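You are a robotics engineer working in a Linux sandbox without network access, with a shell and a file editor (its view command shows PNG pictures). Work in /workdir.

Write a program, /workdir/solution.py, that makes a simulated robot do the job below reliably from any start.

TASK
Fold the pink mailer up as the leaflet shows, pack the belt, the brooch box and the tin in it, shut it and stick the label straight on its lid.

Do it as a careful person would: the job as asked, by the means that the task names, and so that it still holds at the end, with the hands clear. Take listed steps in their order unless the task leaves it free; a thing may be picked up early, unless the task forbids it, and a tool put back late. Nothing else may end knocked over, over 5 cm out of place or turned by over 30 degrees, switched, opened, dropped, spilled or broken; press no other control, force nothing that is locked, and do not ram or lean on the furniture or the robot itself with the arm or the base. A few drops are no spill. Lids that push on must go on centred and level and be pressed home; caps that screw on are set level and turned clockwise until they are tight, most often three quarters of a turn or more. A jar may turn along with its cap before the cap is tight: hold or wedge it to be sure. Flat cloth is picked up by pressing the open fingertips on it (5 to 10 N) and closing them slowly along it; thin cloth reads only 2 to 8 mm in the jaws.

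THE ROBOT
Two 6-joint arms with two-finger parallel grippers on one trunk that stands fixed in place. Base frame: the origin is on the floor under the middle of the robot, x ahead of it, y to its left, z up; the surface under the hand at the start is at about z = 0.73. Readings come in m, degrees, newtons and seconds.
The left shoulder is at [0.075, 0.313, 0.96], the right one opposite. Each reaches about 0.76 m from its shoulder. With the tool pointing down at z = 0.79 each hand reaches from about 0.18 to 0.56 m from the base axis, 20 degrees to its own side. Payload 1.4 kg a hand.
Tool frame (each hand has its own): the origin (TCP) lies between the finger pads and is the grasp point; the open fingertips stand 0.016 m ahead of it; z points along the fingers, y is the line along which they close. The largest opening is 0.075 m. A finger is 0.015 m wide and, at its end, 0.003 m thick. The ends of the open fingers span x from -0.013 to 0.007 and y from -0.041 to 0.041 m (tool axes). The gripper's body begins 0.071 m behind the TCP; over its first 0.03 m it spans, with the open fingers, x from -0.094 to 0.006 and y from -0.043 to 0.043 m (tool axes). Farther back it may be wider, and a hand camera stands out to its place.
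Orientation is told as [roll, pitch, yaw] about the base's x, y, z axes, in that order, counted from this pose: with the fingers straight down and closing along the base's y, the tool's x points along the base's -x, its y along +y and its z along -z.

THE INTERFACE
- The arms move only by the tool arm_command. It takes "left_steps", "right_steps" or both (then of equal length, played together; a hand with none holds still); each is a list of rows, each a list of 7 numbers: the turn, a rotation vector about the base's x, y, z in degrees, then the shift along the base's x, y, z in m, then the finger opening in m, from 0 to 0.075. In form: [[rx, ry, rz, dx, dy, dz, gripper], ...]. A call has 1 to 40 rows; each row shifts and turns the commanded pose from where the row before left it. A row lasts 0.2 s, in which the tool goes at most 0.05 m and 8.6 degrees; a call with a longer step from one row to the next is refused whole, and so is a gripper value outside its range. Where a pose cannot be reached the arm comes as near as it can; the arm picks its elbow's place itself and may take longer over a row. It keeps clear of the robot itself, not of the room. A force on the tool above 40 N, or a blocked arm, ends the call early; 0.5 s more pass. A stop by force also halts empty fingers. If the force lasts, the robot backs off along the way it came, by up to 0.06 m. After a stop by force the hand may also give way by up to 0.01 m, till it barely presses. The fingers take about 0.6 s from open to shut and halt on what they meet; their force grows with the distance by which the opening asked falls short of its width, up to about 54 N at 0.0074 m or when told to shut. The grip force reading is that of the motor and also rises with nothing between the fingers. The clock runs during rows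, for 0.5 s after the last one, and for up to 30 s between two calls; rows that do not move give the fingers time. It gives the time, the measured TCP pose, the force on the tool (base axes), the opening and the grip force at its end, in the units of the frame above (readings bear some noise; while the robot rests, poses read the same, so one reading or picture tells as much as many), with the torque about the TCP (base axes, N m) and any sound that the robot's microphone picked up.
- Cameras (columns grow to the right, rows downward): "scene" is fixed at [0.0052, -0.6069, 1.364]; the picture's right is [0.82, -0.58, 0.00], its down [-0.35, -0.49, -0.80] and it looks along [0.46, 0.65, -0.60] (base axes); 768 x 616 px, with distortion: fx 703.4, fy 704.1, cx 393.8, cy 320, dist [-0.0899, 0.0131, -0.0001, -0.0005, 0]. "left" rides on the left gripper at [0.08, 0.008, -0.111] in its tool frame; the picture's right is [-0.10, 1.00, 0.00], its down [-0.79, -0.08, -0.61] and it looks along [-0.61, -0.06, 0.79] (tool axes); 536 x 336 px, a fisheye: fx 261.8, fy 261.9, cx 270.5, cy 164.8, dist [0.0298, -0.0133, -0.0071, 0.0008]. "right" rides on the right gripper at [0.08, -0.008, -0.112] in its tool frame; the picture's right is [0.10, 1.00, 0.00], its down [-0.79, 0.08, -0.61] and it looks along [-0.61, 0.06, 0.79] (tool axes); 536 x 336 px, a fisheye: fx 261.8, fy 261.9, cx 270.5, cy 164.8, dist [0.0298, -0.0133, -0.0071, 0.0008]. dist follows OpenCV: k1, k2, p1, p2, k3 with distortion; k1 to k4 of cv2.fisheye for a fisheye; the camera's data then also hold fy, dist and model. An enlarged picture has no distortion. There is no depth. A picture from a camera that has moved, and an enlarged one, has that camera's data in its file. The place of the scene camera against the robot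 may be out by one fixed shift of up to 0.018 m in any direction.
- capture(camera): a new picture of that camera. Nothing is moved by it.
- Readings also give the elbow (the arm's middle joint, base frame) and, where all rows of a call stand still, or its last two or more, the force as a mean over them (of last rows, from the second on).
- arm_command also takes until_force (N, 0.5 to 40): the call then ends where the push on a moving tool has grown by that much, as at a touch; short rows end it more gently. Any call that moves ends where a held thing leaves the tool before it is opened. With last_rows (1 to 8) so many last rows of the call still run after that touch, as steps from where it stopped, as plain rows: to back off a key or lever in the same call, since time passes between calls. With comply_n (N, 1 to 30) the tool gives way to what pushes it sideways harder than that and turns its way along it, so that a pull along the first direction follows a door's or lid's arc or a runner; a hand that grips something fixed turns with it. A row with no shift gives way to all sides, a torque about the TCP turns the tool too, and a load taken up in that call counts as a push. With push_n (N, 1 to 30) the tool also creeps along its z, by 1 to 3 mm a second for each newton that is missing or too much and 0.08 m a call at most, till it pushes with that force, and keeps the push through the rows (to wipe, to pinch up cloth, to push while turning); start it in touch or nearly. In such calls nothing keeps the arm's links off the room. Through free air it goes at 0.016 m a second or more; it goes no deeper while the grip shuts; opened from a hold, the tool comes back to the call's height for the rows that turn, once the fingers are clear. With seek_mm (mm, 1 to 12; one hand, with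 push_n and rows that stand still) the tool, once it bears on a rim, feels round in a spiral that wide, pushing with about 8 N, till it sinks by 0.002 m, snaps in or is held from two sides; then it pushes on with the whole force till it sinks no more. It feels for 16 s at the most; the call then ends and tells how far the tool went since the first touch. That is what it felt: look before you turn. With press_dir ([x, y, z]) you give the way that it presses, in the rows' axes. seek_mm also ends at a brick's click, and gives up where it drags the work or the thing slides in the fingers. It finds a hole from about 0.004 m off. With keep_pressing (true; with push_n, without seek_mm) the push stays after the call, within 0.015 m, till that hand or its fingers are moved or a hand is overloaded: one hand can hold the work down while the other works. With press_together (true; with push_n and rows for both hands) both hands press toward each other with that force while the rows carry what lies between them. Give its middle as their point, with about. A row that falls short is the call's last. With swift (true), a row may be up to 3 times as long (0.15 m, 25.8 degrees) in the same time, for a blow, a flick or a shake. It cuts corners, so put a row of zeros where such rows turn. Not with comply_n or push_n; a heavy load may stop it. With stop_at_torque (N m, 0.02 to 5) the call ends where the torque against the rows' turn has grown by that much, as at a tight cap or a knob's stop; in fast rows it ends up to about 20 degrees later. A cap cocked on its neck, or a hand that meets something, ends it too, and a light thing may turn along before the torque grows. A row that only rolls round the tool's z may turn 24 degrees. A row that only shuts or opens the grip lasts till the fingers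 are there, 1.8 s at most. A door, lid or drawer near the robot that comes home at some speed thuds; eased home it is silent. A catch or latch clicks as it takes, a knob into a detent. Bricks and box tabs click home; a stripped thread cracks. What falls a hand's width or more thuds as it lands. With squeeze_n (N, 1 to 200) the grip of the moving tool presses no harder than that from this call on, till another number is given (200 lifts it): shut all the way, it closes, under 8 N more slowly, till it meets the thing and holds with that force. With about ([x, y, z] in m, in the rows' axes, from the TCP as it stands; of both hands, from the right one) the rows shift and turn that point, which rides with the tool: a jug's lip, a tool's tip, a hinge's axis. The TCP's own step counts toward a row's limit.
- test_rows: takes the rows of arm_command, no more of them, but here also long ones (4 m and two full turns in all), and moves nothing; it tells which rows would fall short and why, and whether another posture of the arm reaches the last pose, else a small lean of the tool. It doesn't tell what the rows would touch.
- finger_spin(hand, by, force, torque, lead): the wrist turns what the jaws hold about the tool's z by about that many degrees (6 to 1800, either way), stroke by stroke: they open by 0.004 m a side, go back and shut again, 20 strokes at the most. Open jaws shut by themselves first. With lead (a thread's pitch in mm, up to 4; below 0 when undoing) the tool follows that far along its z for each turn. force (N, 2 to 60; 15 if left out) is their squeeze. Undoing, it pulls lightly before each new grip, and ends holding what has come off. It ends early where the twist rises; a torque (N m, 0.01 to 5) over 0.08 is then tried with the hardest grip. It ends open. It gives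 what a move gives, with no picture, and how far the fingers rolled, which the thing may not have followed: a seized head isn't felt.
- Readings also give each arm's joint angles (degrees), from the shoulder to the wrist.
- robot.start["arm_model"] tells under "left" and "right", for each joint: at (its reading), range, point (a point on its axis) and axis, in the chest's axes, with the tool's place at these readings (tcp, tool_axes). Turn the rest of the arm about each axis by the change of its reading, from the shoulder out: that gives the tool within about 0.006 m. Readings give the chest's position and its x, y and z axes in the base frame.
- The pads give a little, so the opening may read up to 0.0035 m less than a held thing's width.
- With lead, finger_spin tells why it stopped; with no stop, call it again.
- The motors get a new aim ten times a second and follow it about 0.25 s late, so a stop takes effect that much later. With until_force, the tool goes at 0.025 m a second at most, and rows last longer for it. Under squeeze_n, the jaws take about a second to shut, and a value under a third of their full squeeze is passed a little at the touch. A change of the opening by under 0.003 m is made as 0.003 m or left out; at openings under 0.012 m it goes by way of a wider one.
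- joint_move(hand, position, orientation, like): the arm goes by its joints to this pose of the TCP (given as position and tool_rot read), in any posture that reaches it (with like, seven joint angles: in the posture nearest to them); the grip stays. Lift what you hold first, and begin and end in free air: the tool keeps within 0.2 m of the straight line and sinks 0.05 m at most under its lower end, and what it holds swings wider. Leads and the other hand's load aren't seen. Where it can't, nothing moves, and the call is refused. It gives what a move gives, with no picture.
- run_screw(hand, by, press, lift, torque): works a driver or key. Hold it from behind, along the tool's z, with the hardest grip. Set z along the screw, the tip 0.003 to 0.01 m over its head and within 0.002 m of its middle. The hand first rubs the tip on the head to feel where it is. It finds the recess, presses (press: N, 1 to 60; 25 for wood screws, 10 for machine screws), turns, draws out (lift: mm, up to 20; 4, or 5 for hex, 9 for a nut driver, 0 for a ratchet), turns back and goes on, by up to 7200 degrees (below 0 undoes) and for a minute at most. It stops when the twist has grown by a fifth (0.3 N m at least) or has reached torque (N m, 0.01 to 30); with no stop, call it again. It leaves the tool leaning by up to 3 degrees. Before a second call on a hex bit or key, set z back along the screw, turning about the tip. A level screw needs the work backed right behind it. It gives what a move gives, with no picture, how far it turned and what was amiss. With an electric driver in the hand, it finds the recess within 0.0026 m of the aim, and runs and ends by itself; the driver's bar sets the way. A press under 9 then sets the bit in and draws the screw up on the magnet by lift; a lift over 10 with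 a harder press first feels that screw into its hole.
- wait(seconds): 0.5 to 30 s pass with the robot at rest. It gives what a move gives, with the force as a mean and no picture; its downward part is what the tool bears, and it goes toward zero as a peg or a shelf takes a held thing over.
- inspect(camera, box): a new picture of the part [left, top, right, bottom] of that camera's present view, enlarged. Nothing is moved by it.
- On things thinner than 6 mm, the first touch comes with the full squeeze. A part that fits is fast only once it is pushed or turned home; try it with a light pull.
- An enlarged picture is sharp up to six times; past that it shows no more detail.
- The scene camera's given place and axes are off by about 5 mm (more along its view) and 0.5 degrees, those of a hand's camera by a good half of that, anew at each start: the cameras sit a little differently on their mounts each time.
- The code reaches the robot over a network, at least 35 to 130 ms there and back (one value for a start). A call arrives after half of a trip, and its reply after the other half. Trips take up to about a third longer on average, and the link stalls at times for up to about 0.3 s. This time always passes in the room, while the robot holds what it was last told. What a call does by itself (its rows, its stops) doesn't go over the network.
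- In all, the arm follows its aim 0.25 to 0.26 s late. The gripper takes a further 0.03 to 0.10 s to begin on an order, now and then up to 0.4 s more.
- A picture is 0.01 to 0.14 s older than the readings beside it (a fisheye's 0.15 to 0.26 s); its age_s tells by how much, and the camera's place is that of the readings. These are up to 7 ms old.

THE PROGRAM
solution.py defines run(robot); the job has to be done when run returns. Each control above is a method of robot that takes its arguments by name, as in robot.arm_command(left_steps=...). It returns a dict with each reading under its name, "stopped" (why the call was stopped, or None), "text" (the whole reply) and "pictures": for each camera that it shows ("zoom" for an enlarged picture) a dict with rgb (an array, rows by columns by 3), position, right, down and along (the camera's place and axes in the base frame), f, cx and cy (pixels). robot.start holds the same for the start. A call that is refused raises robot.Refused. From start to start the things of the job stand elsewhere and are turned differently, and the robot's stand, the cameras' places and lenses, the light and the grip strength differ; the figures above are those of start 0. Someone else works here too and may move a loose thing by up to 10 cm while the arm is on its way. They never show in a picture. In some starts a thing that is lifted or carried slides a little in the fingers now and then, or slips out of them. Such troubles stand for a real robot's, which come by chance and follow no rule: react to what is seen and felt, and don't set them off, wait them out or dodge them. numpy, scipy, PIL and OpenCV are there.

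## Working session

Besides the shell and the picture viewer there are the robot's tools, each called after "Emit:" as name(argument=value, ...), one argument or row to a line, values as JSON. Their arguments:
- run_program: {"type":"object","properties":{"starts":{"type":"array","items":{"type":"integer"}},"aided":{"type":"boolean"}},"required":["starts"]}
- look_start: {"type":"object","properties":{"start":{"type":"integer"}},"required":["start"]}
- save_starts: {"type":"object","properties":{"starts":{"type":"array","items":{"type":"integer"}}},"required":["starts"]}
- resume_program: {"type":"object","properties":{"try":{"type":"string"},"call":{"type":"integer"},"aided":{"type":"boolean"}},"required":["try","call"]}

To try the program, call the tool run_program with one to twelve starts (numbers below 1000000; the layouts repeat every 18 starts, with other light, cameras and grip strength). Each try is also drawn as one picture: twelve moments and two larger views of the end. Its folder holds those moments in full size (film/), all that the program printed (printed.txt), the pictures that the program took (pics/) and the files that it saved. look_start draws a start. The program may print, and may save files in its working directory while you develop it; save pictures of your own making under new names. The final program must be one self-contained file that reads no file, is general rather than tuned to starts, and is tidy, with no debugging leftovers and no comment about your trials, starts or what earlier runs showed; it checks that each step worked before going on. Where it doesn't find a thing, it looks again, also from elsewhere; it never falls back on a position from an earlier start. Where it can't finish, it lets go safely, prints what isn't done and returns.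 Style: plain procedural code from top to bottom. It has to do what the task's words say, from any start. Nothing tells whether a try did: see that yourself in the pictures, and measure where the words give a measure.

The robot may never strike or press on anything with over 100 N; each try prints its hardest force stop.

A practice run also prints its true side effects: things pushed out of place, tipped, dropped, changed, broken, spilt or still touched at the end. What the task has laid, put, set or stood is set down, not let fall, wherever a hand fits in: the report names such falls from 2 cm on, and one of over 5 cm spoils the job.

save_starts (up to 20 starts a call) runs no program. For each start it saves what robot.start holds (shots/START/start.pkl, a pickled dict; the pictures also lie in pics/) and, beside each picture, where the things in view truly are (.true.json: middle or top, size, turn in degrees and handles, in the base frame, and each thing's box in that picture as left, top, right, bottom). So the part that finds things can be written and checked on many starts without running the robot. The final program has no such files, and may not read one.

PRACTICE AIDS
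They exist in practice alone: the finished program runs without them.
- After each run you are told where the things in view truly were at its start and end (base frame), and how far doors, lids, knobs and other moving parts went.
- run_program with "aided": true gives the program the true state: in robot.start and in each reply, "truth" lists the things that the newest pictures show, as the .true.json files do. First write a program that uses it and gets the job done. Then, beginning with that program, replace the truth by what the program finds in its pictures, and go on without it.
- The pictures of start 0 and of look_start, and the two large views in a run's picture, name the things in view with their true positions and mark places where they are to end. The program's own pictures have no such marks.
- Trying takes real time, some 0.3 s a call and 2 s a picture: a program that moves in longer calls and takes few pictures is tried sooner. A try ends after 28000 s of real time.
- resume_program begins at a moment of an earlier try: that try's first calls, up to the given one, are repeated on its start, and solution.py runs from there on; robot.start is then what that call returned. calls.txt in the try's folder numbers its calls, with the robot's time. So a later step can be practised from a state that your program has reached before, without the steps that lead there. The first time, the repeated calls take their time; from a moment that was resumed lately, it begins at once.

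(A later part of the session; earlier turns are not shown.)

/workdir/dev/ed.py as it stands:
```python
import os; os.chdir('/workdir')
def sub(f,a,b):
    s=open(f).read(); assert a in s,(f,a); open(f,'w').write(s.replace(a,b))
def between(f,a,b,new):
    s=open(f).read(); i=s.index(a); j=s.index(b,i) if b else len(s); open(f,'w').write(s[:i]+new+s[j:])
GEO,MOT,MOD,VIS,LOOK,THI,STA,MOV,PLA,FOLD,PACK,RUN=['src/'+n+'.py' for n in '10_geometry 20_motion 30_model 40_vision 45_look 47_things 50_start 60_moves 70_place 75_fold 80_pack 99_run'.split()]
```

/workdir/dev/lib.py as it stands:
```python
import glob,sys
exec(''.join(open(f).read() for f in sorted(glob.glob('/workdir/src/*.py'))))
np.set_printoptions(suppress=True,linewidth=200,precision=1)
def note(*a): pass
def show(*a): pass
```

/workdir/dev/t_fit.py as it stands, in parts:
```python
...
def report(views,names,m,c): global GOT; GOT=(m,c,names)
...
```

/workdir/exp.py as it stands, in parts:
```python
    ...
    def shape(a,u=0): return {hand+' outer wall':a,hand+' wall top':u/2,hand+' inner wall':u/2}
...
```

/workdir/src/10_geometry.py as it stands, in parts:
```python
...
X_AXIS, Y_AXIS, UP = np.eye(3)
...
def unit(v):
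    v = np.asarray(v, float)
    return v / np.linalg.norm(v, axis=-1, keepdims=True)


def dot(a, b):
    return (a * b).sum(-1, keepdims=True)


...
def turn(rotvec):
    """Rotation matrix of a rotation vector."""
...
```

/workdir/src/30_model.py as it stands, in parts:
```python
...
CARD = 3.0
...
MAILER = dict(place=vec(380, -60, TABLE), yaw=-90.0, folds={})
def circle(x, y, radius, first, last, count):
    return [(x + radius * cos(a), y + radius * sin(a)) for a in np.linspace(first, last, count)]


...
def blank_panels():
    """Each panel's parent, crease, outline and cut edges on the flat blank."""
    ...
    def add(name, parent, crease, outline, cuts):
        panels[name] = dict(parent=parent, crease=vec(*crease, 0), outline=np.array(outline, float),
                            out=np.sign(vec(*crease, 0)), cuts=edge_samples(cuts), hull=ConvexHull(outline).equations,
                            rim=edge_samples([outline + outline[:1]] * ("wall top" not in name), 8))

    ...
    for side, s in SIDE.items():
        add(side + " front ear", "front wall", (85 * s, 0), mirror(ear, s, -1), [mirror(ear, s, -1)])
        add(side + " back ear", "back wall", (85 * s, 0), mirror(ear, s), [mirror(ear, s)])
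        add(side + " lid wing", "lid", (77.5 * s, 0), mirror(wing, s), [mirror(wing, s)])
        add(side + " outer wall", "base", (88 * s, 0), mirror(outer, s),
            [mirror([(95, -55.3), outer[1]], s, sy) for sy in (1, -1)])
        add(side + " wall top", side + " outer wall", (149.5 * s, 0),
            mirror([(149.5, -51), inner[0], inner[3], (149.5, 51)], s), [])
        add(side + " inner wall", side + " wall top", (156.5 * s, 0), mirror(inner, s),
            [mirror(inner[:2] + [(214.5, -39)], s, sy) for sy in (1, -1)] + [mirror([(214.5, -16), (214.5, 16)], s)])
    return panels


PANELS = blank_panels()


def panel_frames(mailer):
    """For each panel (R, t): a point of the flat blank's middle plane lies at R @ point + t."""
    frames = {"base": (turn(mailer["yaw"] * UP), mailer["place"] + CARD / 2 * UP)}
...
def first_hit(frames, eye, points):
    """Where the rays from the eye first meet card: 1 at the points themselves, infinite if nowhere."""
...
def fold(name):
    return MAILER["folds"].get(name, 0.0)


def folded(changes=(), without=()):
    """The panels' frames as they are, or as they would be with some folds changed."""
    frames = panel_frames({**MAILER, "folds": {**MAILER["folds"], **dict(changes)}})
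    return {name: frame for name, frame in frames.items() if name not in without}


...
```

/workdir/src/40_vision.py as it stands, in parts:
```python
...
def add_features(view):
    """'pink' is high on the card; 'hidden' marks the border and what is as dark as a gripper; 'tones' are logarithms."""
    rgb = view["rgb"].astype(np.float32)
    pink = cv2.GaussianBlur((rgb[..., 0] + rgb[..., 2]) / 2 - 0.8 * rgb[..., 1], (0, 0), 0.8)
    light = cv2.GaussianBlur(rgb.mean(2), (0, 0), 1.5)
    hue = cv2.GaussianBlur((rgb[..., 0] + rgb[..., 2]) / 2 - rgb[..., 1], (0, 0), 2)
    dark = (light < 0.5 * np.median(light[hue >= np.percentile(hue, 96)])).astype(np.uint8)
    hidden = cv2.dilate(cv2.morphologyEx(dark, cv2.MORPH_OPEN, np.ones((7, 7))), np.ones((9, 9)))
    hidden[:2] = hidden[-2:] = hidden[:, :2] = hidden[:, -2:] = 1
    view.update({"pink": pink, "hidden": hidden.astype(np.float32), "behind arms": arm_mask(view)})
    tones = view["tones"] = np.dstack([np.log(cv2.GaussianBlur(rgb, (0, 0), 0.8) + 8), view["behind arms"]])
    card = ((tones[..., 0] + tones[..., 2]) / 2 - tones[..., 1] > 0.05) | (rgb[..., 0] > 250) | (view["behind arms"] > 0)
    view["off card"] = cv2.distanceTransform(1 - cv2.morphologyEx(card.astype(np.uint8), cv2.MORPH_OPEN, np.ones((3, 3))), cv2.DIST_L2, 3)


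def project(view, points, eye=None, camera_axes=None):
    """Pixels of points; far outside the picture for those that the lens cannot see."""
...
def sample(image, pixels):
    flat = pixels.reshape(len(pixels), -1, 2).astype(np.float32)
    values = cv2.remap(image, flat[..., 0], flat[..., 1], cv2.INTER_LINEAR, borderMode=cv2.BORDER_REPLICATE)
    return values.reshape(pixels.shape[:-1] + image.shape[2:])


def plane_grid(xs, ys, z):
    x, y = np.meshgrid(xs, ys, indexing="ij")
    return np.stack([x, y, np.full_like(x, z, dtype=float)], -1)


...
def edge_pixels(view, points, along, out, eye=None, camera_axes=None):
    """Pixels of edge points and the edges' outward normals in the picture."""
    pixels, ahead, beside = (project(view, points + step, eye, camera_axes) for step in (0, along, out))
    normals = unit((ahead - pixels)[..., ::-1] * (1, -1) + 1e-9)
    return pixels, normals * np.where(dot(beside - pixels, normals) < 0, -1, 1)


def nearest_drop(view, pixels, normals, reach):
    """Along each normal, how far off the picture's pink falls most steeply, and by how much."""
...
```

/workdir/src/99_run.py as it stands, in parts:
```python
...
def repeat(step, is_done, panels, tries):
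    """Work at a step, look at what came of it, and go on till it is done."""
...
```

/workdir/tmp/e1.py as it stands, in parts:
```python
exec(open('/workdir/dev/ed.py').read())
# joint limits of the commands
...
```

```bash
cd /workdir; cat tmp/dryall.txt | cut -c1-360; cat > src/44_fit.py <<'E'


# ---------------------------------------------------------------- fitting the folded mailer to pictures

def family(name, without=()):
    """A panel and those that hang on it."""
    return [name] + [kin for child, panel in PANELS.items() if panel["parent"] == name and child not in without
                     for kin in family(child, without)]


def rims(mailer, names):
    """Points round some panels, the directions along and out of their rims, and the panels' normals."""
    frames, parts = panel_frames(mailer), []
    for name in names:
        (R, t), rim = frames[name], PANELS[name]["rim"]
        parts.append([rim[:, :2] @ R[:, :2].T + t, rim[:, 2:] @ R[:, :2].T, rim[:, :1:-1] * (1, -1) @ R[:, :2].T, R[:, 2] + 0 * rim[:, :1]])
    return np.concatenate(parts, 1)


def near_face(view, rim):
    """A rim's points on the face that the camera sees, and how squarely it sees it."""
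    facing = dot(unit(view["eye"] - rim[0]), rim[3])
    return rim[0] + np.sign(facing) * CARD / 2 * rim[3], np.abs(facing[..., 0])


def rim_scores(view, rim, width, shifts=0.0):
    """1 where a rim has card within it and another tone outside, -1 far from any card, 0 where it is hidden."""
    points, facing = near_face(view, rim)
    across, pixels = edge_pixels(view, points, rim[1], rim[2])[1], project(view, points + shifts)
    inner, outer = (sample(view["tones"], pixels + k * width * across) for k in (-1, 1))
    card = np.clip(((inner[..., 0] + inner[..., 2]) / 2 - inner[..., 1] - 0.02) / 0.05, 0, 1)
    contrast = ((inner - outer)[..., :3] ** 2).sum(-1)
    weight = np.minimum(facing / 0.25, 1) * (1 - inner[..., 3]) * (1 - outer[..., 3])
    return weight * card * contrast / (contrast + 0.04) - np.clip((sample(view["off card"], pixels) - width - 2) / 4, 0, 1)


def on_show(view, frames, rim):
    return first_hit(frames, view["eye"], (rim[0] - rim[2]).reshape(-1, 3)).reshape(rim.shape[1:-1]) > 0.975


def on_skyline(view, frames, rim):
    return np.isinf(first_hit(frames, view["eye"], rim[0] + 4 * rim[2]))


def fit_place(views, mailer, width, reach, without=(), count=1):
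    """The best places within so many steps of the width, as mailers."""
    steps = np.arange(-reach, reach + 1) * width
    spins, shifts = steps[np.abs(steps) < 60] / 2, plane_grid(steps, steps, 0).reshape(-1, 1, 3)
    rim, scores = rims(mailer, family("base", without))[:, ::1 + int(width / 4)], np.zeros((len(spins), len(shifts)))
    for view in views:
        shown = rim[:, on_show(view, panel_frames(mailer), rim)]
        shown[0] -= mailer["place"]
        for score, spin in zip(scores, spins if shown.size else ()):
            turned = shown @ turn(spin * UP).T
            turned[0] += mailer["place"]
            score += rim_scores(view, turned, width, shifts).sum(1)
    best = []
    for i, k in zip(*np.unravel_index(np.argsort(-scores, axis=None), scores.shape)):
        place = mailer["place"] + shifts[k, 0]
        if all(np.linalg.norm(place - found["place"]) > 3 * width for found in best):
            best.append(dict(mailer, place=place, yaw=mailer["yaw"] + spins[i]))
        if len(best) == count:
            break
    return best


def refolded(mailer, angles):
    """The mailer with some folds changed. A wall's narrow top bends as much as its inner wall does."""
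    tops = {name.replace("inner wall", "wall top"): angle for name, angle in angles.items()}
    return dict(mailer, folds={name: float(angle) for name, angle in {**mailer["folds"], **angles, **tops}.items()})


def covered(view, mailer, names):
    """The pixels that some panels cover, at half the picture's size."""
    mask, frames = np.zeros(view["off card"][::2, ::2].shape, np.uint8), panel_frames(mailer)
    for R, t, rim in ((*frames[name], PANELS[name]["rim"]) for name in names if "wall top" not in name):
        cv2.fillPoly(mask, [np.round(project(view, rim[:, :2] @ R[:, :2].T + t) / 2).astype(np.int32)], 1)
    return mask


def fit_fold(views, mailer, name, without):
    """The fold at which a panel's rim shows best, and at which it accounts for card that no other panel does."""
    angles, panels = np.arange(-6, 121, 3.0), family(name, without)
    choices = [refolded(mailer, {name: angle}) for angle in angles]
    rim = np.stack([rims(choice, panels) for choice in choices], 1)
    rest = {kin: frame for kin, frame in panel_frames(mailer).items() if kin not in family(name)}
    others, total = rims(mailer, rest), -np.minimum(np.abs(angles - fold(name)), 30) / 5
    for view in views:
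        taken = np.zeros_like(view["off card"])
        for pixel in project(view, others[0, on_show(view, rest, others)]):
            cv2.circle(taken, tuple(map(round, pixel)), 4, 1, -1)
        scores = rim_scores(view, rim, 3.5)
        worth = on_show(view, rest, rim) * (1 - 0.7 * sample(taken, project(view, rim[0])))
        gains = (0.5 - np.minimum(view["off card"] / 3, 1.5)) * (1 - view["behind arms"])
        gains = gains[::2, ::2] * (1 - cv2.dilate(covered(view, mailer, rest), np.ones((3, 3))))
        total += np.where(scores > 0, worth * scores, scores).sum(1)
        total += [(gains * covered(view, choice, panels)).sum() / 15 for choice in choices]
    return choices[total.argmax()]


def polish(views, mailer, names):
    """Fit the place, the folds and the small errors of the cameras' poses to the edges. Gives the mailer and the mended views."""
    count = 3 + len(names)
    spread = np.r_[10, 10, 5, [8] * len(names), np.tile([1.5] * 3 + [0.35] * 3, len(views))]

    def changed(x):
        moved = dict(mailer, place=mailer["place"] + (x[0], x[1], 0), yaw=mailer["yaw"] + x[2])
        return (refolded(moved, {name: mailer["folds"][name] + more for name, more in zip(names, x[3:])}),
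                [dict(view, eye=view["eye"] + e[:3], axes=turn(e[3:]) @ view["axes"]) for view, e in zip(views, x[count:].reshape(-1, 6))])

    def misses(x):
        model, cameras = changed(x)
        rim = rims(model, PANELS)
        return np.concatenate([dot(project(view, near_face(view, rim[:, use])[0]) - found, across)[:, 0]
                               for view, (use, found, across) in zip(cameras, matches)])

    x = np.zeros(len(spread))
    for reach in (6, 5, 4, 3, 2.5):
        (model, cameras), matches = changed(x), []
        rim, frames = rims(model, PANELS), panel_frames(model)
        for view in cameras:
            points, facing = near_face(view, rim)
            pixels, across = edge_pixels(view, points, rim[1], rim[2])
            shift, drop = nearest_drop(view, pixels, across, reach)
            use = (on_show(view, frames, rim) & (on_skyline(view, frames, rim) | IS_CUT) & (facing > 0.2) & (drop > 3)
                   & (sample(view["behind arms"], pixels) < 0.1))
            matches.append((use, (pixels + shift[:, None] * across)[use], across[use]))
        owner = np.repeat(np.arange(len(views)), [use.sum() for use, _, _ in matches])
        steps = np.vstack([np.eye(len(x))[:count], np.c_[np.zeros((6, count)), np.tile(np.eye(6), len(views))]])
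        miss = misses(x)
        slope = np.array([(misses(x + 0.01 * step) - miss) / 0.01 for step in steps]).T
        slope = np.hstack([slope[:, :count], *(slope[:, count:] * (owner == k)[:, None] for k in range(len(views)))])
        step = np.zeros(len(x))
        for _ in range(5):
            weighted = slope / (1 + ((miss + slope @ step) / (reach / 4)) ** 2)[:, None] / 2
            step = -np.linalg.solve(weighted.T @ slope + np.diag(spread ** -2), weighted.T @ miss + x / spread ** 2)
        x = x + step
    return changed(x)


def fit_near(views, mailer, names):
    """(mailer, how clearly it shows) from a guess at its place."""
    for width, reach in ((6, 3), (3, 2)):
        mailer, = fit_place(views, mailer, width, reach, names)
    for name in names:
        mailer = fit_fold(views, mailer, name, names)
    mailer, views = polish(views, mailer, names)
    rim, frames = rims(mailer, PANELS), panel_frames(mailer)
    scores = np.concatenate([rim_scores(view, rim, 2.5)[on_skyline(view, frames, rim)] for view in views])
    return mailer, scores.sum() / (np.count_nonzero(scores) + 10)


def fit_mailer(views, names):
    """Find where the mailer lies and how far some panels are folded. Tells whether it was made out."""
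    names = [name for name in PANELS if name in names and "wall top" not in name]
    mailer, clearness = fit_near(views, dict(MAILER), names)
    if clearness < 0.45:
        guesses = fit_place(views, dict(MAILER), 11, 12, names, 3)
        mailer, clearness = max([(mailer, clearness)] + [fit_near(views, guess, names) for guess in guesses], key=lambda fit: fit[1])
    report(views, names, mailer, clearness)  #dev
    if clearness > 0.3:
        MAILER.update(mailer)
    return clearness > 0.3
E
python3 - <<'E'
exec(open('/workdir/dev/ed.py').read())
sub(MOD,'''PANELS = blank_panels()
''','''PANELS = blank_panels()
# Which points of the panels' rims lie on cut edges rather than on creases.
IS_CUT = np.concatenate([np.linalg.norm(panel["rim"][:, None] * (1, 1, 5, 5) - np.vstack([panel["cuts"] * (1, 1, 5, 5), [0] * 4]), axis=2).min(1) < 3
                         for panel in PANELS.values()])
''')
E
export OMP_NUM_THREADS=1 OPENBLAS_NUM_THREADS=1; python3 - <<'E'
exec(open('dev/lib.py').read())
i=0
for n,p in PANELS.items(): k=len(p['rim']); print(n[:14],k,IS_CUT[i:i+k].sum(),end='; '); i+=k
E
python3 dev/t_fit.py 073_13 | cut -c8-
```

```text
base 72 0; front wall 61 24; back wall 58 0; lid 64 0; tuck 47 29; left front ear 25 18; left back ear 25 18; left lid wing 32 20; left outer wal 44 14; left wall top 0 0; left inner wal 39 20; right front ea 25 18; right back ear 25 18; right lid wing 32 20; right outer wa 44 14; right wall top 0 0; right inner wa 39 20; 0205 6 c=0.65 d=-0.1,-1.0,0.2 tilt=0 t=0.9 fw:0>-0/0
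0255 6 c=0.67 d=-0.2,-0.8,0.2 tilt=0 t=0.9 fw:9>8/9
0347 6 c=0.58 d=-0.4,-0.4,0.5 tilt=0 t=0.9 fw:82>80/82
0397 6 c=0.59 d=-0.2,-1.1,0.4 tilt=0 t=1.5 fw:82>81/82 bw:9>-0/0 l:-0>0/0?
0447 6 c=0.60 d=-0.8,-1.2,0.1 tilt=0 t=1.4 fw:82>80/81 bw:9>-1/0 l:0>1/0?
0497 6 c=0.60 d=-0.1,-1.3,0.3 tilt=0 t=1.7 fw:81>80/81 bw:9>-0/0 l:0>0/0?
0541 6 c=0.59 d=0.1,-1.7,0.2 tilt=6 t=1.6 fw:81>84/81 bw:9>-1/7 l:0>1/-2?
0619 6 c=0.56 d=-0.2,-1.3,0.5 tilt=0 t=1.7 fw:81>80/81 bw:80>80/80 l:0>2/1
0657 3 c=0.66 d=0.6,-0.9,0.4 tilt=0 t=0.6 bw:80>78/78
0764 6 c=0.63 d=0.0,-1.0,0.4 tilt=0 t=2.1 fw:89>81/82 bw:78>73/73 rfe:91>91/91 rbe:91>86/87
0806 3 c=0.70 d=-1.9,-1.4,0.8 tilt=0 t=0.6 bw:73>73/73
0913 6 c=0.64 d=0.1,-1.4,0.7 tilt=0 t=2.1 fw:90>81/82 bw:73>72/72 lfe:91>91/90 lbe:91>89/89
0947 3 c=0.47 d=-2.7,-1.7,0.3 tilt=0 t=0.7 lfe:90>90/90? lbe:89>87/89
1011 6 c=0.62 d=0.2,-1.3,0.7 tilt=0 t=1.9 bw:90>90/91 lbe:89>116/90? low:90>87/90? liw:90>73/93?
1037 3 c=0.61 d=0.8,-0.8,0.2 tilt=0 t=0.3
1101 6 c=0.61 d=0.2,-1.8,0.5 tilt=0 t=1.3 row:90>91/90 riw:90>49/92
1316 6 c=0.58 d=-0.7,-0.8,0.7 tilt=0 t=0.9 l:0>-2/-1
1350 3 c=0.58 d=-0.7,-1.6,1.4 tilt=0 t=0.9 l:-1>-2/-0 t:1>3/1 llw:0>1/0?
1398 3 c=0.65 d=-1.7,-1.2,0.9 tilt=0 t=0.8 l:-0>-0/-0 t:68>67/66
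1471 6 c=0.60 d=-0.8,-0.7,0.6 tilt=0 t=1.5 l:-0>-1/-1 t:66>68/66 llw:94>91/91
1509 3 c=0.59 d=-0.2,-2.4,0.3 tilt=0 t=0.9 l:-1>-1/-0 t:66>69/66 rlw:0>-1/0
1580 6 c=0.60 d=-0.8,0.2,0.5 tilt=0 t=1.7 l:-0>0/-0 t:66>66/66 rlw:94>88/89
1642 6 c=0.56 d=-1.8,-0.3,0.2 tilt=0 t=1.5 l:90>110/91 t:90>75/88
1763 6 c=0.52 d=-1.5,-0.0,0.3 tilt=0 t=0.5
1898 6 c=0.57 d=-1.1,-0.1,0.6 tilt=0 t=0.6
```

```bash
cd /workdir; cat tmp/dryall.txt | cut -c1-220 | head -60; ps aux | grep -E "dry|python" | head; wc -l src/*.py dev/devlib.py
```

```text
agent    12801  0.0  0.1   5260  4172 ?        S    20:51   0:00 /bin/bash dev/dryall.sh 99
agent    12935  0.0  0.0   4320  2636 ?        S    21:00   0:00 grep -E dry|python
   155 src/10_geometry.py
   200 src/20_motion.py
   358 src/30_model.py
   257 src/40_vision.py
   163 src/44_fit.py
    45 src/45_look.py
   145 src/47_things.py
    89 src/50_start.py
   193 src/60_moves.py
   170 src/70_place.py
   346 src/75_fold.py
   324 src/80_pack.py
    88 src/99_run.py
    45 dev/devlib.py
  2578 total
```

```bash
cd /workdir; cat src/44_fit.py src/45_look.py
```

```text
# ---------------------------------------------------------------- fitting the folded mailer to pictures

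def family(name, without=()):
    """A panel and those that hang on it."""
    return [name] + [kin for child, panel in PANELS.items() if panel["parent"] == name and child not in without
                     for kin in family(child, without)]


def rims(mailer, names):
    """Points round some panels, the directions along and out of their rims, and the panels' normals."""
    frames, parts = panel_frames(mailer), []
    for name in names:
        (R, t), rim = frames[name], PANELS[name]["rim"]
        parts.append([rim[:, :2] @ R[:, :2].T + t, rim[:, 2:] @ R[:, :2].T, rim[:, :1:-1] * (1, -1) @ R[:, :2].T, R[:, 2] + 0 * rim[:, :1]])
    return np.concatenate(parts, 1)


def near_face(view, rim):
    """A rim's points on the face that the camera sees, and how squarely it sees it."""
    facing = dot(unit(view["eye"] - rim[0]), rim[3])
    return rim[0] + np.sign(facing) * CARD / 2 * rim[3], np.abs(facing[..., 0])


def rim_scores(view, rim, width, shifts=0.0):
    """1 where a rim has card within it and another tone outside, -1 far from any card, 0 where it is hidden."""
    points, facing = near_face(view, rim)
    across, pixels = edge_pixels(view, points, rim[1], rim[2])[1], project(view, points + shifts)
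    inner, outer = (sample(view["tones"], pixels + k * width * across) for k in (-1, 1))
    card = np.clip(((inner[..., 0] + inner[..., 2]) / 2 - inner[..., 1] - 0.02) / 0.05, 0, 1)
    contrast = ((inner - outer)[..., :3] ** 2).sum(-1)
    weight = np.minimum(facing / 0.25, 1) * (1 - inner[..., 3]) * (1 - outer[..., 3])
    return weight * card * contrast / (contrast + 0.04) - np.clip((sample(view["off card"], pixels) - width - 2) / 4, 0, 1)


def on_show(view, frames, rim):
    return first_hit(frames, view["eye"], (rim[0] - rim[2]).reshape(-1, 3)).reshape(rim.shape[1:-1]) > 0.975


def on_skyline(view, frames, rim):
    return np.isinf(first_hit(frames, view["eye"], rim[0] + 4 * rim[2]))


def fit_place(views, mailer, width, reach, without=(), count=1):
    """The best places within so many steps of the width, as mailers."""
    steps = np.arange(-reach, reach + 1) * width
    spins, shifts = steps[np.abs(steps) < 60] / 2, plane_grid(steps, steps, 0).reshape(-1, 1, 3)
    rim, scores = rims(mailer, family("base", without))[:, ::1 + int(width / 4)], np.zeros((len(spins), len(shifts)))
    for view in views:
        shown = rim[:, on_show(view, panel_frames(mailer), rim)]
        shown[0] -= mailer["place"]
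        for score, spin in zip(scores, spins if shown.size else ()):
            turned = shown @ turn(spin * UP).T
            turned[0] += mailer["place"]
            score += rim_scores(view, turned, width, shifts).sum(1)
    best = []
    for i, k in zip(*np.unravel_index(np.argsort(-scores, axis=None), scores.shape)):
        place = mailer["place"] + shifts[k, 0]
        if all(np.linalg.norm(place - found["place"]) > 3 * width for found in best):
            best.append(dict(mailer, place=place, yaw=mailer["yaw"] + spins[i]))
        if len(best) == count:
            break
    return best


def refolded(mailer, angles):
    """The mailer with some folds changed. A wall's narrow top bends as much as its inner wall does."""
    tops = {name.replace("inner wall", "wall top"): angle for name, angle in angles.items()}
    return dict(mailer, folds={name: float(angle) for name, angle in {**mailer["folds"], **angles, **tops}.items()})


def covered(view, mailer, names):
    """The pixels that some panels cover, at half the picture's size."""
    mask, frames = np.zeros(view["off card"][::2, ::2].shape, np.uint8), panel_frames(mailer)
    for R, t, rim in ((*frames[name], PANELS[name]["rim"]) for name in names if "wall top" not in name):
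        cv2.fillPoly(mask, [np.round(project(view, rim[:, :2] @ R[:, :2].T + t) / 2).astype(np.int32)], 1)
    return mask


def fit_fold(views, mailer, name, without):
    """The fold at which a panel's rim shows best, and at which it accounts for card that no other panel does."""
    angles, panels = np.arange(-6, 121, 3.0), family(name, without)
    choices = [refolded(mailer, {name: angle}) for angle in angles]
    rim = np.stack([rims(choice, panels) for choice in choices], 1)
    rest = {kin: frame for kin, frame in panel_frames(mailer).items() if kin not in family(name)}
    others, total = rims(mailer, rest), -np.minimum(np.abs(angles - fold(name)), 30) / 5
    for view in views:
        taken = np.zeros_like(view["off card"])
        for pixel in project(view, others[0, on_show(view, rest, others)]):
            cv2.circle(taken, tuple(map(round, pixel)), 4, 1, -1)
        scores = rim_scores(view, rim, 3.5)
        worth = on_show(view, rest, rim) * (1 - 0.7 * sample(taken, project(view, rim[0])))
        gains = (0.5 - np.minimum(view["off card"] / 3, 1.5)) * (1 - view["behind arms"])
        gains = gains[::2, ::2] * (1 - cv2.dilate(covered(view, mailer, rest), np.ones((3, 3))))
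        total += np.where(scores > 0, worth * scores, scores).sum(1)
        total += [(gains * covered(view, choice, panels)).sum() / 15 for choice in choices]
    return choices[total.argmax()]


def polish(views, mailer, names):
    """Fit the place, the folds and the small errors of the cameras' poses to the edges. Gives the mailer and the mended views."""
    count = 3 + len(names)
    spread = np.r_[10, 10, 5, [8] * len(names), np.tile([1.5] * 3 + [0.35] * 3, len(views))]

    def changed(x):
        moved = dict(mailer, place=mailer["place"] + (x[0], x[1], 0), yaw=mailer["yaw"] + x[2])
        return (refolded(moved, {name: mailer["folds"][name] + more for name, more in zip(names, x[3:])}),
                [dict(view, eye=view["eye"] + e[:3], axes=turn(e[3:]) @ view["axes"]) for view, e in zip(views, x[count:].reshape(-1, 6))])

    def misses(x):
        model, cameras = changed(x)
        rim = rims(model, PANELS)
        return np.concatenate([dot(project(view, near_face(view, rim[:, use])[0]) - found, across)[:, 0]
                               for view, (use, found, across) in zip(cameras, matches)])

    x = np.zeros(len(spread))
    for reach in (6, 5, 4, 3, 2.5):
        (model, cameras), matches = changed(x), []
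        rim, frames = rims(model, PANELS), panel_frames(model)
        for view in cameras:
            points, facing = near_face(view, rim)
            pixels, across = edge_pixels(view, points, rim[1], rim[2])
            shift, drop = nearest_drop(view, pixels, across, reach)
            use = (on_show(view, frames, rim) & (on_skyline(view, frames, rim) | IS_CUT) & (facing > 0.2) & (drop > 3)
                   & (sample(view["behind arms"], pixels) < 0.1))
            matches.append((use, (pixels + shift[:, None] * across)[use], across[use]))
        owner = np.repeat(np.arange(len(views)), [use.sum() for use, _, _ in matches])
        steps = np.vstack([np.eye(len(x))[:count], np.c_[np.zeros((6, count)), np.tile(np.eye(6), len(views))]])
        miss = misses(x)
        slope = np.array([(misses(x + 0.01 * step) - miss) / 0.01 for step in steps]).T
        slope = np.hstack([slope[:, :count], *(slope[:, count:] * (owner == k)[:, None] for k in range(len(views)))])
        step = np.zeros(len(x))
        for _ in range(5):
            weighted = slope / (1 + ((miss + slope @ step) / (reach / 4)) ** 2)[:, None] / 2
            step = -np.linalg.solve(weighted.T @ slope + np.diag(spread ** -2), weighted.T @ miss + x / spread ** 2)
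        x = x + step
    return changed(x)


def fit_near(views, mailer, names):
    """(mailer, how clearly it shows) from a guess at its place."""
    for width, reach in ((6, 3), (3, 2)):
        mailer, = fit_place(views, mailer, width, reach, names)
    for name in names:
        mailer = fit_fold(views, mailer, name, names)
    mailer, views = polish(views, mailer, names)
    rim, frames = rims(mailer, PANELS), panel_frames(mailer)
    scores = np.concatenate([rim_scores(view, rim, 2.5)[on_skyline(view, frames, rim)] for view in views])
    return mailer, scores.sum() / (np.count_nonzero(scores) + 10)


def fit_mailer(views, names):
    """Find where the mailer lies and how far some panels are folded. Tells whether it was made out."""
    names = [name for name in PANELS if name in names and "wall top" not in name]
    mailer, clearness = fit_near(views, dict(MAILER), names)
    if clearness < 0.45:
        guesses = fit_place(views, dict(MAILER), 11, 12, names, 3)
        mailer, clearness = max([(mailer, clearness)] + [fit_near(views, guess, names) for guess in guesses], key=lambda fit: fit[1])
    report(views, names, mailer, clearness)  #dev
    if clearness > 0.3:
        MAILER.update(mailer)
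    return clearness > 0.3


# ---------------------------------------------------------------- looking at the mailer as it is folded

def view_poses(hand, eye, target):
    """Poses, rolled every way, in which the hand's camera sees a target just over its fingers."""
    place, camera_axes = ARM[hand]["camera"]
    ahead = unit(target - eye)
    aimed = axes(ahead, cross(ahead, Y_AXIS + 0.01)) @ turn(vec(-13, 0, 0)) @ camera_axes.T
    R = np.array([turn(roll * ahead) @ aimed for roll in range(0, 360, 15)])
    return pose(eye - R @ place, R, 75)


def view_from(hand, eyes, target):
    """A picture from the first of some places that the hand's camera can take, or None."""
    for eye in eyes:
        ways = view_poses(hand, eye, target)
        q, margin = inverse(hand, ways["p"], ways["R"])
        fit = np.flatnonzero((margin > 10) & (clearance(hand, ways) > 35))
        if len(fit):
            best = fit[np.abs(q[fit] - ARM[hand]["q"]).sum(1).argmin()]
            travel(hand, pose(ways["p"][best], ways["R"][best], 75), rest=2)
            return take(hand)
    note("no view", hand, in_mailer(eyes[0]))  #dev
    return None


def mailer_views(hand):
    s = SIDE[hand]
    views = []
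    for x, y, z in ((190, -90, 270), (270, 50, 230), (70, -30, 380)):
        eyes = [on_mailer(s * (x + dx), y + dy, z + dz) for dx, dy, dz in
                ((0, 0, 0), (0, 0, 35), (30, 25, 35), (30, -30, 35), (60, 0, 70), (0, 50, 70), (90, -40, 70))]
        views.append(view_from(hand, eyes, on_mailer(0, 15, 55)))
    return [view for view in views if view]


def look(*names):
    """With the hands that are free, find where the mailer lies and how far these panels are folded."""
    views = []
    for hand in HANDS:
        if not ARM[hand]["way_out"]:
            views += mailer_views(hand)
            go_home(hand)
    fit_mailer(views, names)
```

```bash
cd /workdir; cat dev/devlib.py; cat dev/devwrap.py 2>/dev/null || cat devwrap.py; cat build.sh; cat src/99_run.py
```

```text
import json, time, pickle, os
np.set_printoptions(suppress=True,linewidth=200,precision=1)
LOG=open('log.txt','w'); T_START=time.time()
def note(*a):
    print(globals()['WRAP'].n if 'WRAP' in globals() else '',*[round(float(x),1) if isinstance(x,(float,np.floating)) else x for x in a],file=LOG); LOG.flush()
TRUTH={}; T0={}
def absorb(r):
    for t in r.get('truth',[]) if isinstance(r,dict) else []:
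        TRUTH[t['name'].replace('pink mailer ','').replace(' flap','')]=dict(t,n=globals()['WRAP'].n)
def tstr():
    n=max([t['n'] for t in TRUTH.values()],default=0); T={k:t for k,t in TRUTH.items() if t['n']>=n-1}; s=''
    if 'pink mailer' in T:
        m=T['pink mailer']; s+=f"M{np.round(1000*vec(*m['centre'])).astype(int)} {m['yaw']:.0f} t{m['tilt']} "
    return s+' '.join(f"{''.join(w[0] for w in k.split())}={t['now']:.0f}" for k,t in sorted(T.items()) if 'now' in t and abs(t['now'])>0.5)
def show(h,tag='',finger=0):
    p,R=true_pose(h); w=ARM[h]['aim']
    note(tag,h[0],'aim',in_mailer(w['p']+finger*w['gap']/2*w['R'][:,1]),'is',in_mailer(p+finger*read_gap(h)/2*R[:,1]),tstr())
DATA=open('views.pkl','wb')
def keep(kind,views,**more):
    pickle.dump(dict(kind=kind,n=WRAP.n,views=[{k:v for k,v in w.items() if k not in('pink','hidden','behind arms')} for w in views],truth=dict(TRUTH),T0=dict(T0),
        MAILER=pickle.loads(pickle.dumps(MAILER)),ARM={h:dict(ARM[h]) for h in HANDS},ROOM=dict(ROOM),THINGS=dict(THINGS),**more),DATA); DATA.flush()
def snap(*cams):
    keep('snap',[take(c) for c in cams])
def zoom(P,half):
    c=dict(STATE['robot'].start['pictures']['scene']); c['eye'],c['axes']=given_pose(c)
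    u,v=project(c,P); a=half*c['f']/np.linalg.norm(P-c['eye'])
    return STATE['robot'].inspect(camera='scene',box=[int(max(0,u-a*1.25)),int(max(0,v-a)),int(min(767,u+a*1.25)),int(min(615,v+a))])
def closeup(half=260): return zoom(on_mailer(0,20,50),half)
def centre(name):
    c=1000*vec(*TRUTH[name]['centre'])
    if not T0: m=TRUTH['pink mailer']; o=1000*vec(*m['centre']); T0.update(o=o,d=(MAILER['place']-o)*(1,1,0)+(MAILER['place'][2]-730)*UP,y=MAILER['yaw']-m['yaw']); note('frame',T0['d'],T0['y'])
    return turn(T0['y']*UP)@(c-T0['o'])+T0['o']+T0['d']
def off_truth(name,t):
    n={'tray':'order tray'}.get(name,name)
    return 'no truth' if n not in TRUTH or 'foot' not in t else f"off {(t['foot']-centre(n))[:2]} {wrap(t['yaw']-TRUTH[n]['yaw']-T0['y'],90):.0f}"
def things(): note(*[f"{n}{in_mailer(centre(n)).round()} {TRUTH[n]['yaw']:.0f} t{TRUTH[n]['tilt']}" for n in GOODS if n in TRUTH])
def lab(tag=''):
    t=TRUTH.get('label'); note(tag,'label',in_mailer(centre('label')),'from tip',(centre('label')-true_pose('right')[0]).round(),t['yaw']-MAILER['yaw'],t['tilt'],f'gap {read_gap("right"):.1f}')
def true_mailer():
    m=TRUTH['pink mailer']; c=centre('pink mailer')
    return dict(place=vec(c[0],c[1],MAILER['place'][2]),yaw=m['yaw']+T0['y'],folds={k:t['now'] for k,t in TRUTH.items() if 'now' in t})
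def fit_mailer(views,names):
    z=closeup()['pictures']['zoom']; keep('look',views,names=names,zoom=z); was=dict(MAILER); MAILER.update(true_mailer())
    note('LOOK',len(views),'moved',((MAILER['place']-was['place'])@turn(was['yaw']*UP))[:2],MAILER['yaw']-was['yaw'],tstr())

def run(robot):
    import traceback
    out=open('replies.pkl','wb')
    class W:
        Refused=getattr(robot,'Refused',Exception); n=0
        start=dict(robot.start)
        def __getattr__(s,k):
            def f(**kw):
                W.n+=1
                r=getattr(robot,k)(**kw); absorb(r)
                pickle.dump((W.n,k,kw,{a:b for a,b in r.items() if a!='pictures' or W.n<200}),out); out.flush()
                return r
            return f
    globals()['WRAP']=W; w=W(); first=0
    if RESUME:
        S=pickle.load(open(f'{RESUME[0]}/state_{RESUME[1]}.pkl','rb')); W.n=RESUME[1]; W.start=S['start']
        for k,v in S['g'].items(): globals()[k].clear(); globals()[k].update(v)
        STATE['robot']=w; first=S['i']
    else: start_arms(w); absorb(W.start)
    pickle.dump((W.n,'start',{},W.start),out)
    def save(i):
        g={k:dict(globals()[k]) for k in('ARM','MAILER','ROOM','STATE','T0','TRUTH','THINGS')}; g['STATE'].pop('robot')
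        pickle.dump(dict(i=i,g=g,start=W.start),open(f'state_{W.n}.pkl','wb'))
    plain=look
    def saving_look(*names):
        plain(*names)
        if not any(ARM[h]['way_out'] for h in HANDS): save(W.i); note('saved')
    globals()['look']=saving_look
    for i,step in enumerate(STEPS+[None]):
        if i<first: continue
        W.i=i; save(i)
        note('=====',i,getattr(step,'__name__',''),f"t={STATE['reply']['time']:.0f} real={time.time()-T_START:.0f}")
        if step is None or i>=STOP: break
        try: step()
        except Exception as e:
            note('EXC',''.join(traceback.format_exc().splitlines(True)[-8:])); print('FAILED',step.__name__,repr(e)); return
#!/bin/bash
# build.sh [run call]   (STOP=n: stop before step n; EXP="files" are appended)
cd /workdir
if [ -n "$1" ]; then R="('$(ls -d /workdir/runs/$1*|head -1)',$2)"; else R=None; fi
(cat src/*.py dev/devlib.py $EXP; echo; echo "RESUME=$R; STOP=${STOP-99}"; cat devwrap.py) > solution.py


# ---------------------------------------------------------------- the job

def repeat(step, is_done, panels, tries):
    """Work at a step, look at what came of it, and go on till it is done."""
    STATE["drags"] = 0
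    for _ in range(tries):
        if is_done():
            return
        try:
            step()
        except Failed as trouble:
            print("Trouble:", trouble)
            note("TROUBLE", trouble)  #dev
        withdraw()
        look(*panels)
    if not is_done():
        raise Failed("it did not work in several tries")


def get_ready():
    calibrate()
    survey()


def do_front_wall():
    repeat(raise_front_wall, lambda: fold("front wall") > 72, ["front wall"], 7)


def do_back_wall():
    repeat(raise_back_wall, lambda: fold("back wall") > 70, ["front wall", "back wall", "lid"], 7)


def do_right_ears():
    repeat(lambda: fold_ears("right"), lambda: ears_are_in("right"), ["front wall", "back wall", *ears("right")], 4)


def do_left_ears():
    repeat(lambda: fold_ears("left"), lambda: ears_are_in("left"), ["front wall", "back wall", *ears("left")], 4)


def do_left_side():
    repeat(fold_left_side, lambda: side_is_locked("left"), ["back wall", "left back ear", *side_panels("left")], 3)


def do_right_side():
    repeat(fold_right_side, lambda: side_is_locked("right"), side_panels("right"), 3)


def do_packing():
    for name in GOODS:
        for attempt in range(7):
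            here, inside = THINGS[name]["foot"], on_mailer(0, 0, CARD)
            look_for(name, "left", [here, inside, (here + inside) / 2, THINGS["tray"]["foot"], here + (60, 90, 0), here - (60, 90, 0)])
            if is_packed(name):
                break
            if attempt == 6:
                raise Failed(f"the {name} is not in the mailer")
            try:
                pack(name)
            except Failed as trouble:
                print("Trouble:", trouble)
                note("TROUBLE", trouble)  #dev
                release("left")
            STATE["at work on"] = ()
    withdraw()
    look("lid")


def do_left_flaps():
    repeat(fold_tuck_and_left_wing, lambda: tuck_is_folded() and wing_is_folded("left"), ["lid", "tuck", "left lid wing"], 4)


def do_right_wing():
    repeat(fold_right_wing, lambda: wing_is_folded("right"), ["lid", "tuck", "right lid wing"], 3)


def do_lid():
    repeat(shut_lid, lid_is_shut, ["lid", "tuck"], 2)


def do_label():
    repeat(stick_label, label_is_on, [], 4)


STEPS = [get_ready, do_front_wall, do_back_wall, do_right_ears, do_left_ears, do_left_side, do_right_side, do_packing,
         do_left_flaps, do_right_wing, do_lid, do_label]
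```

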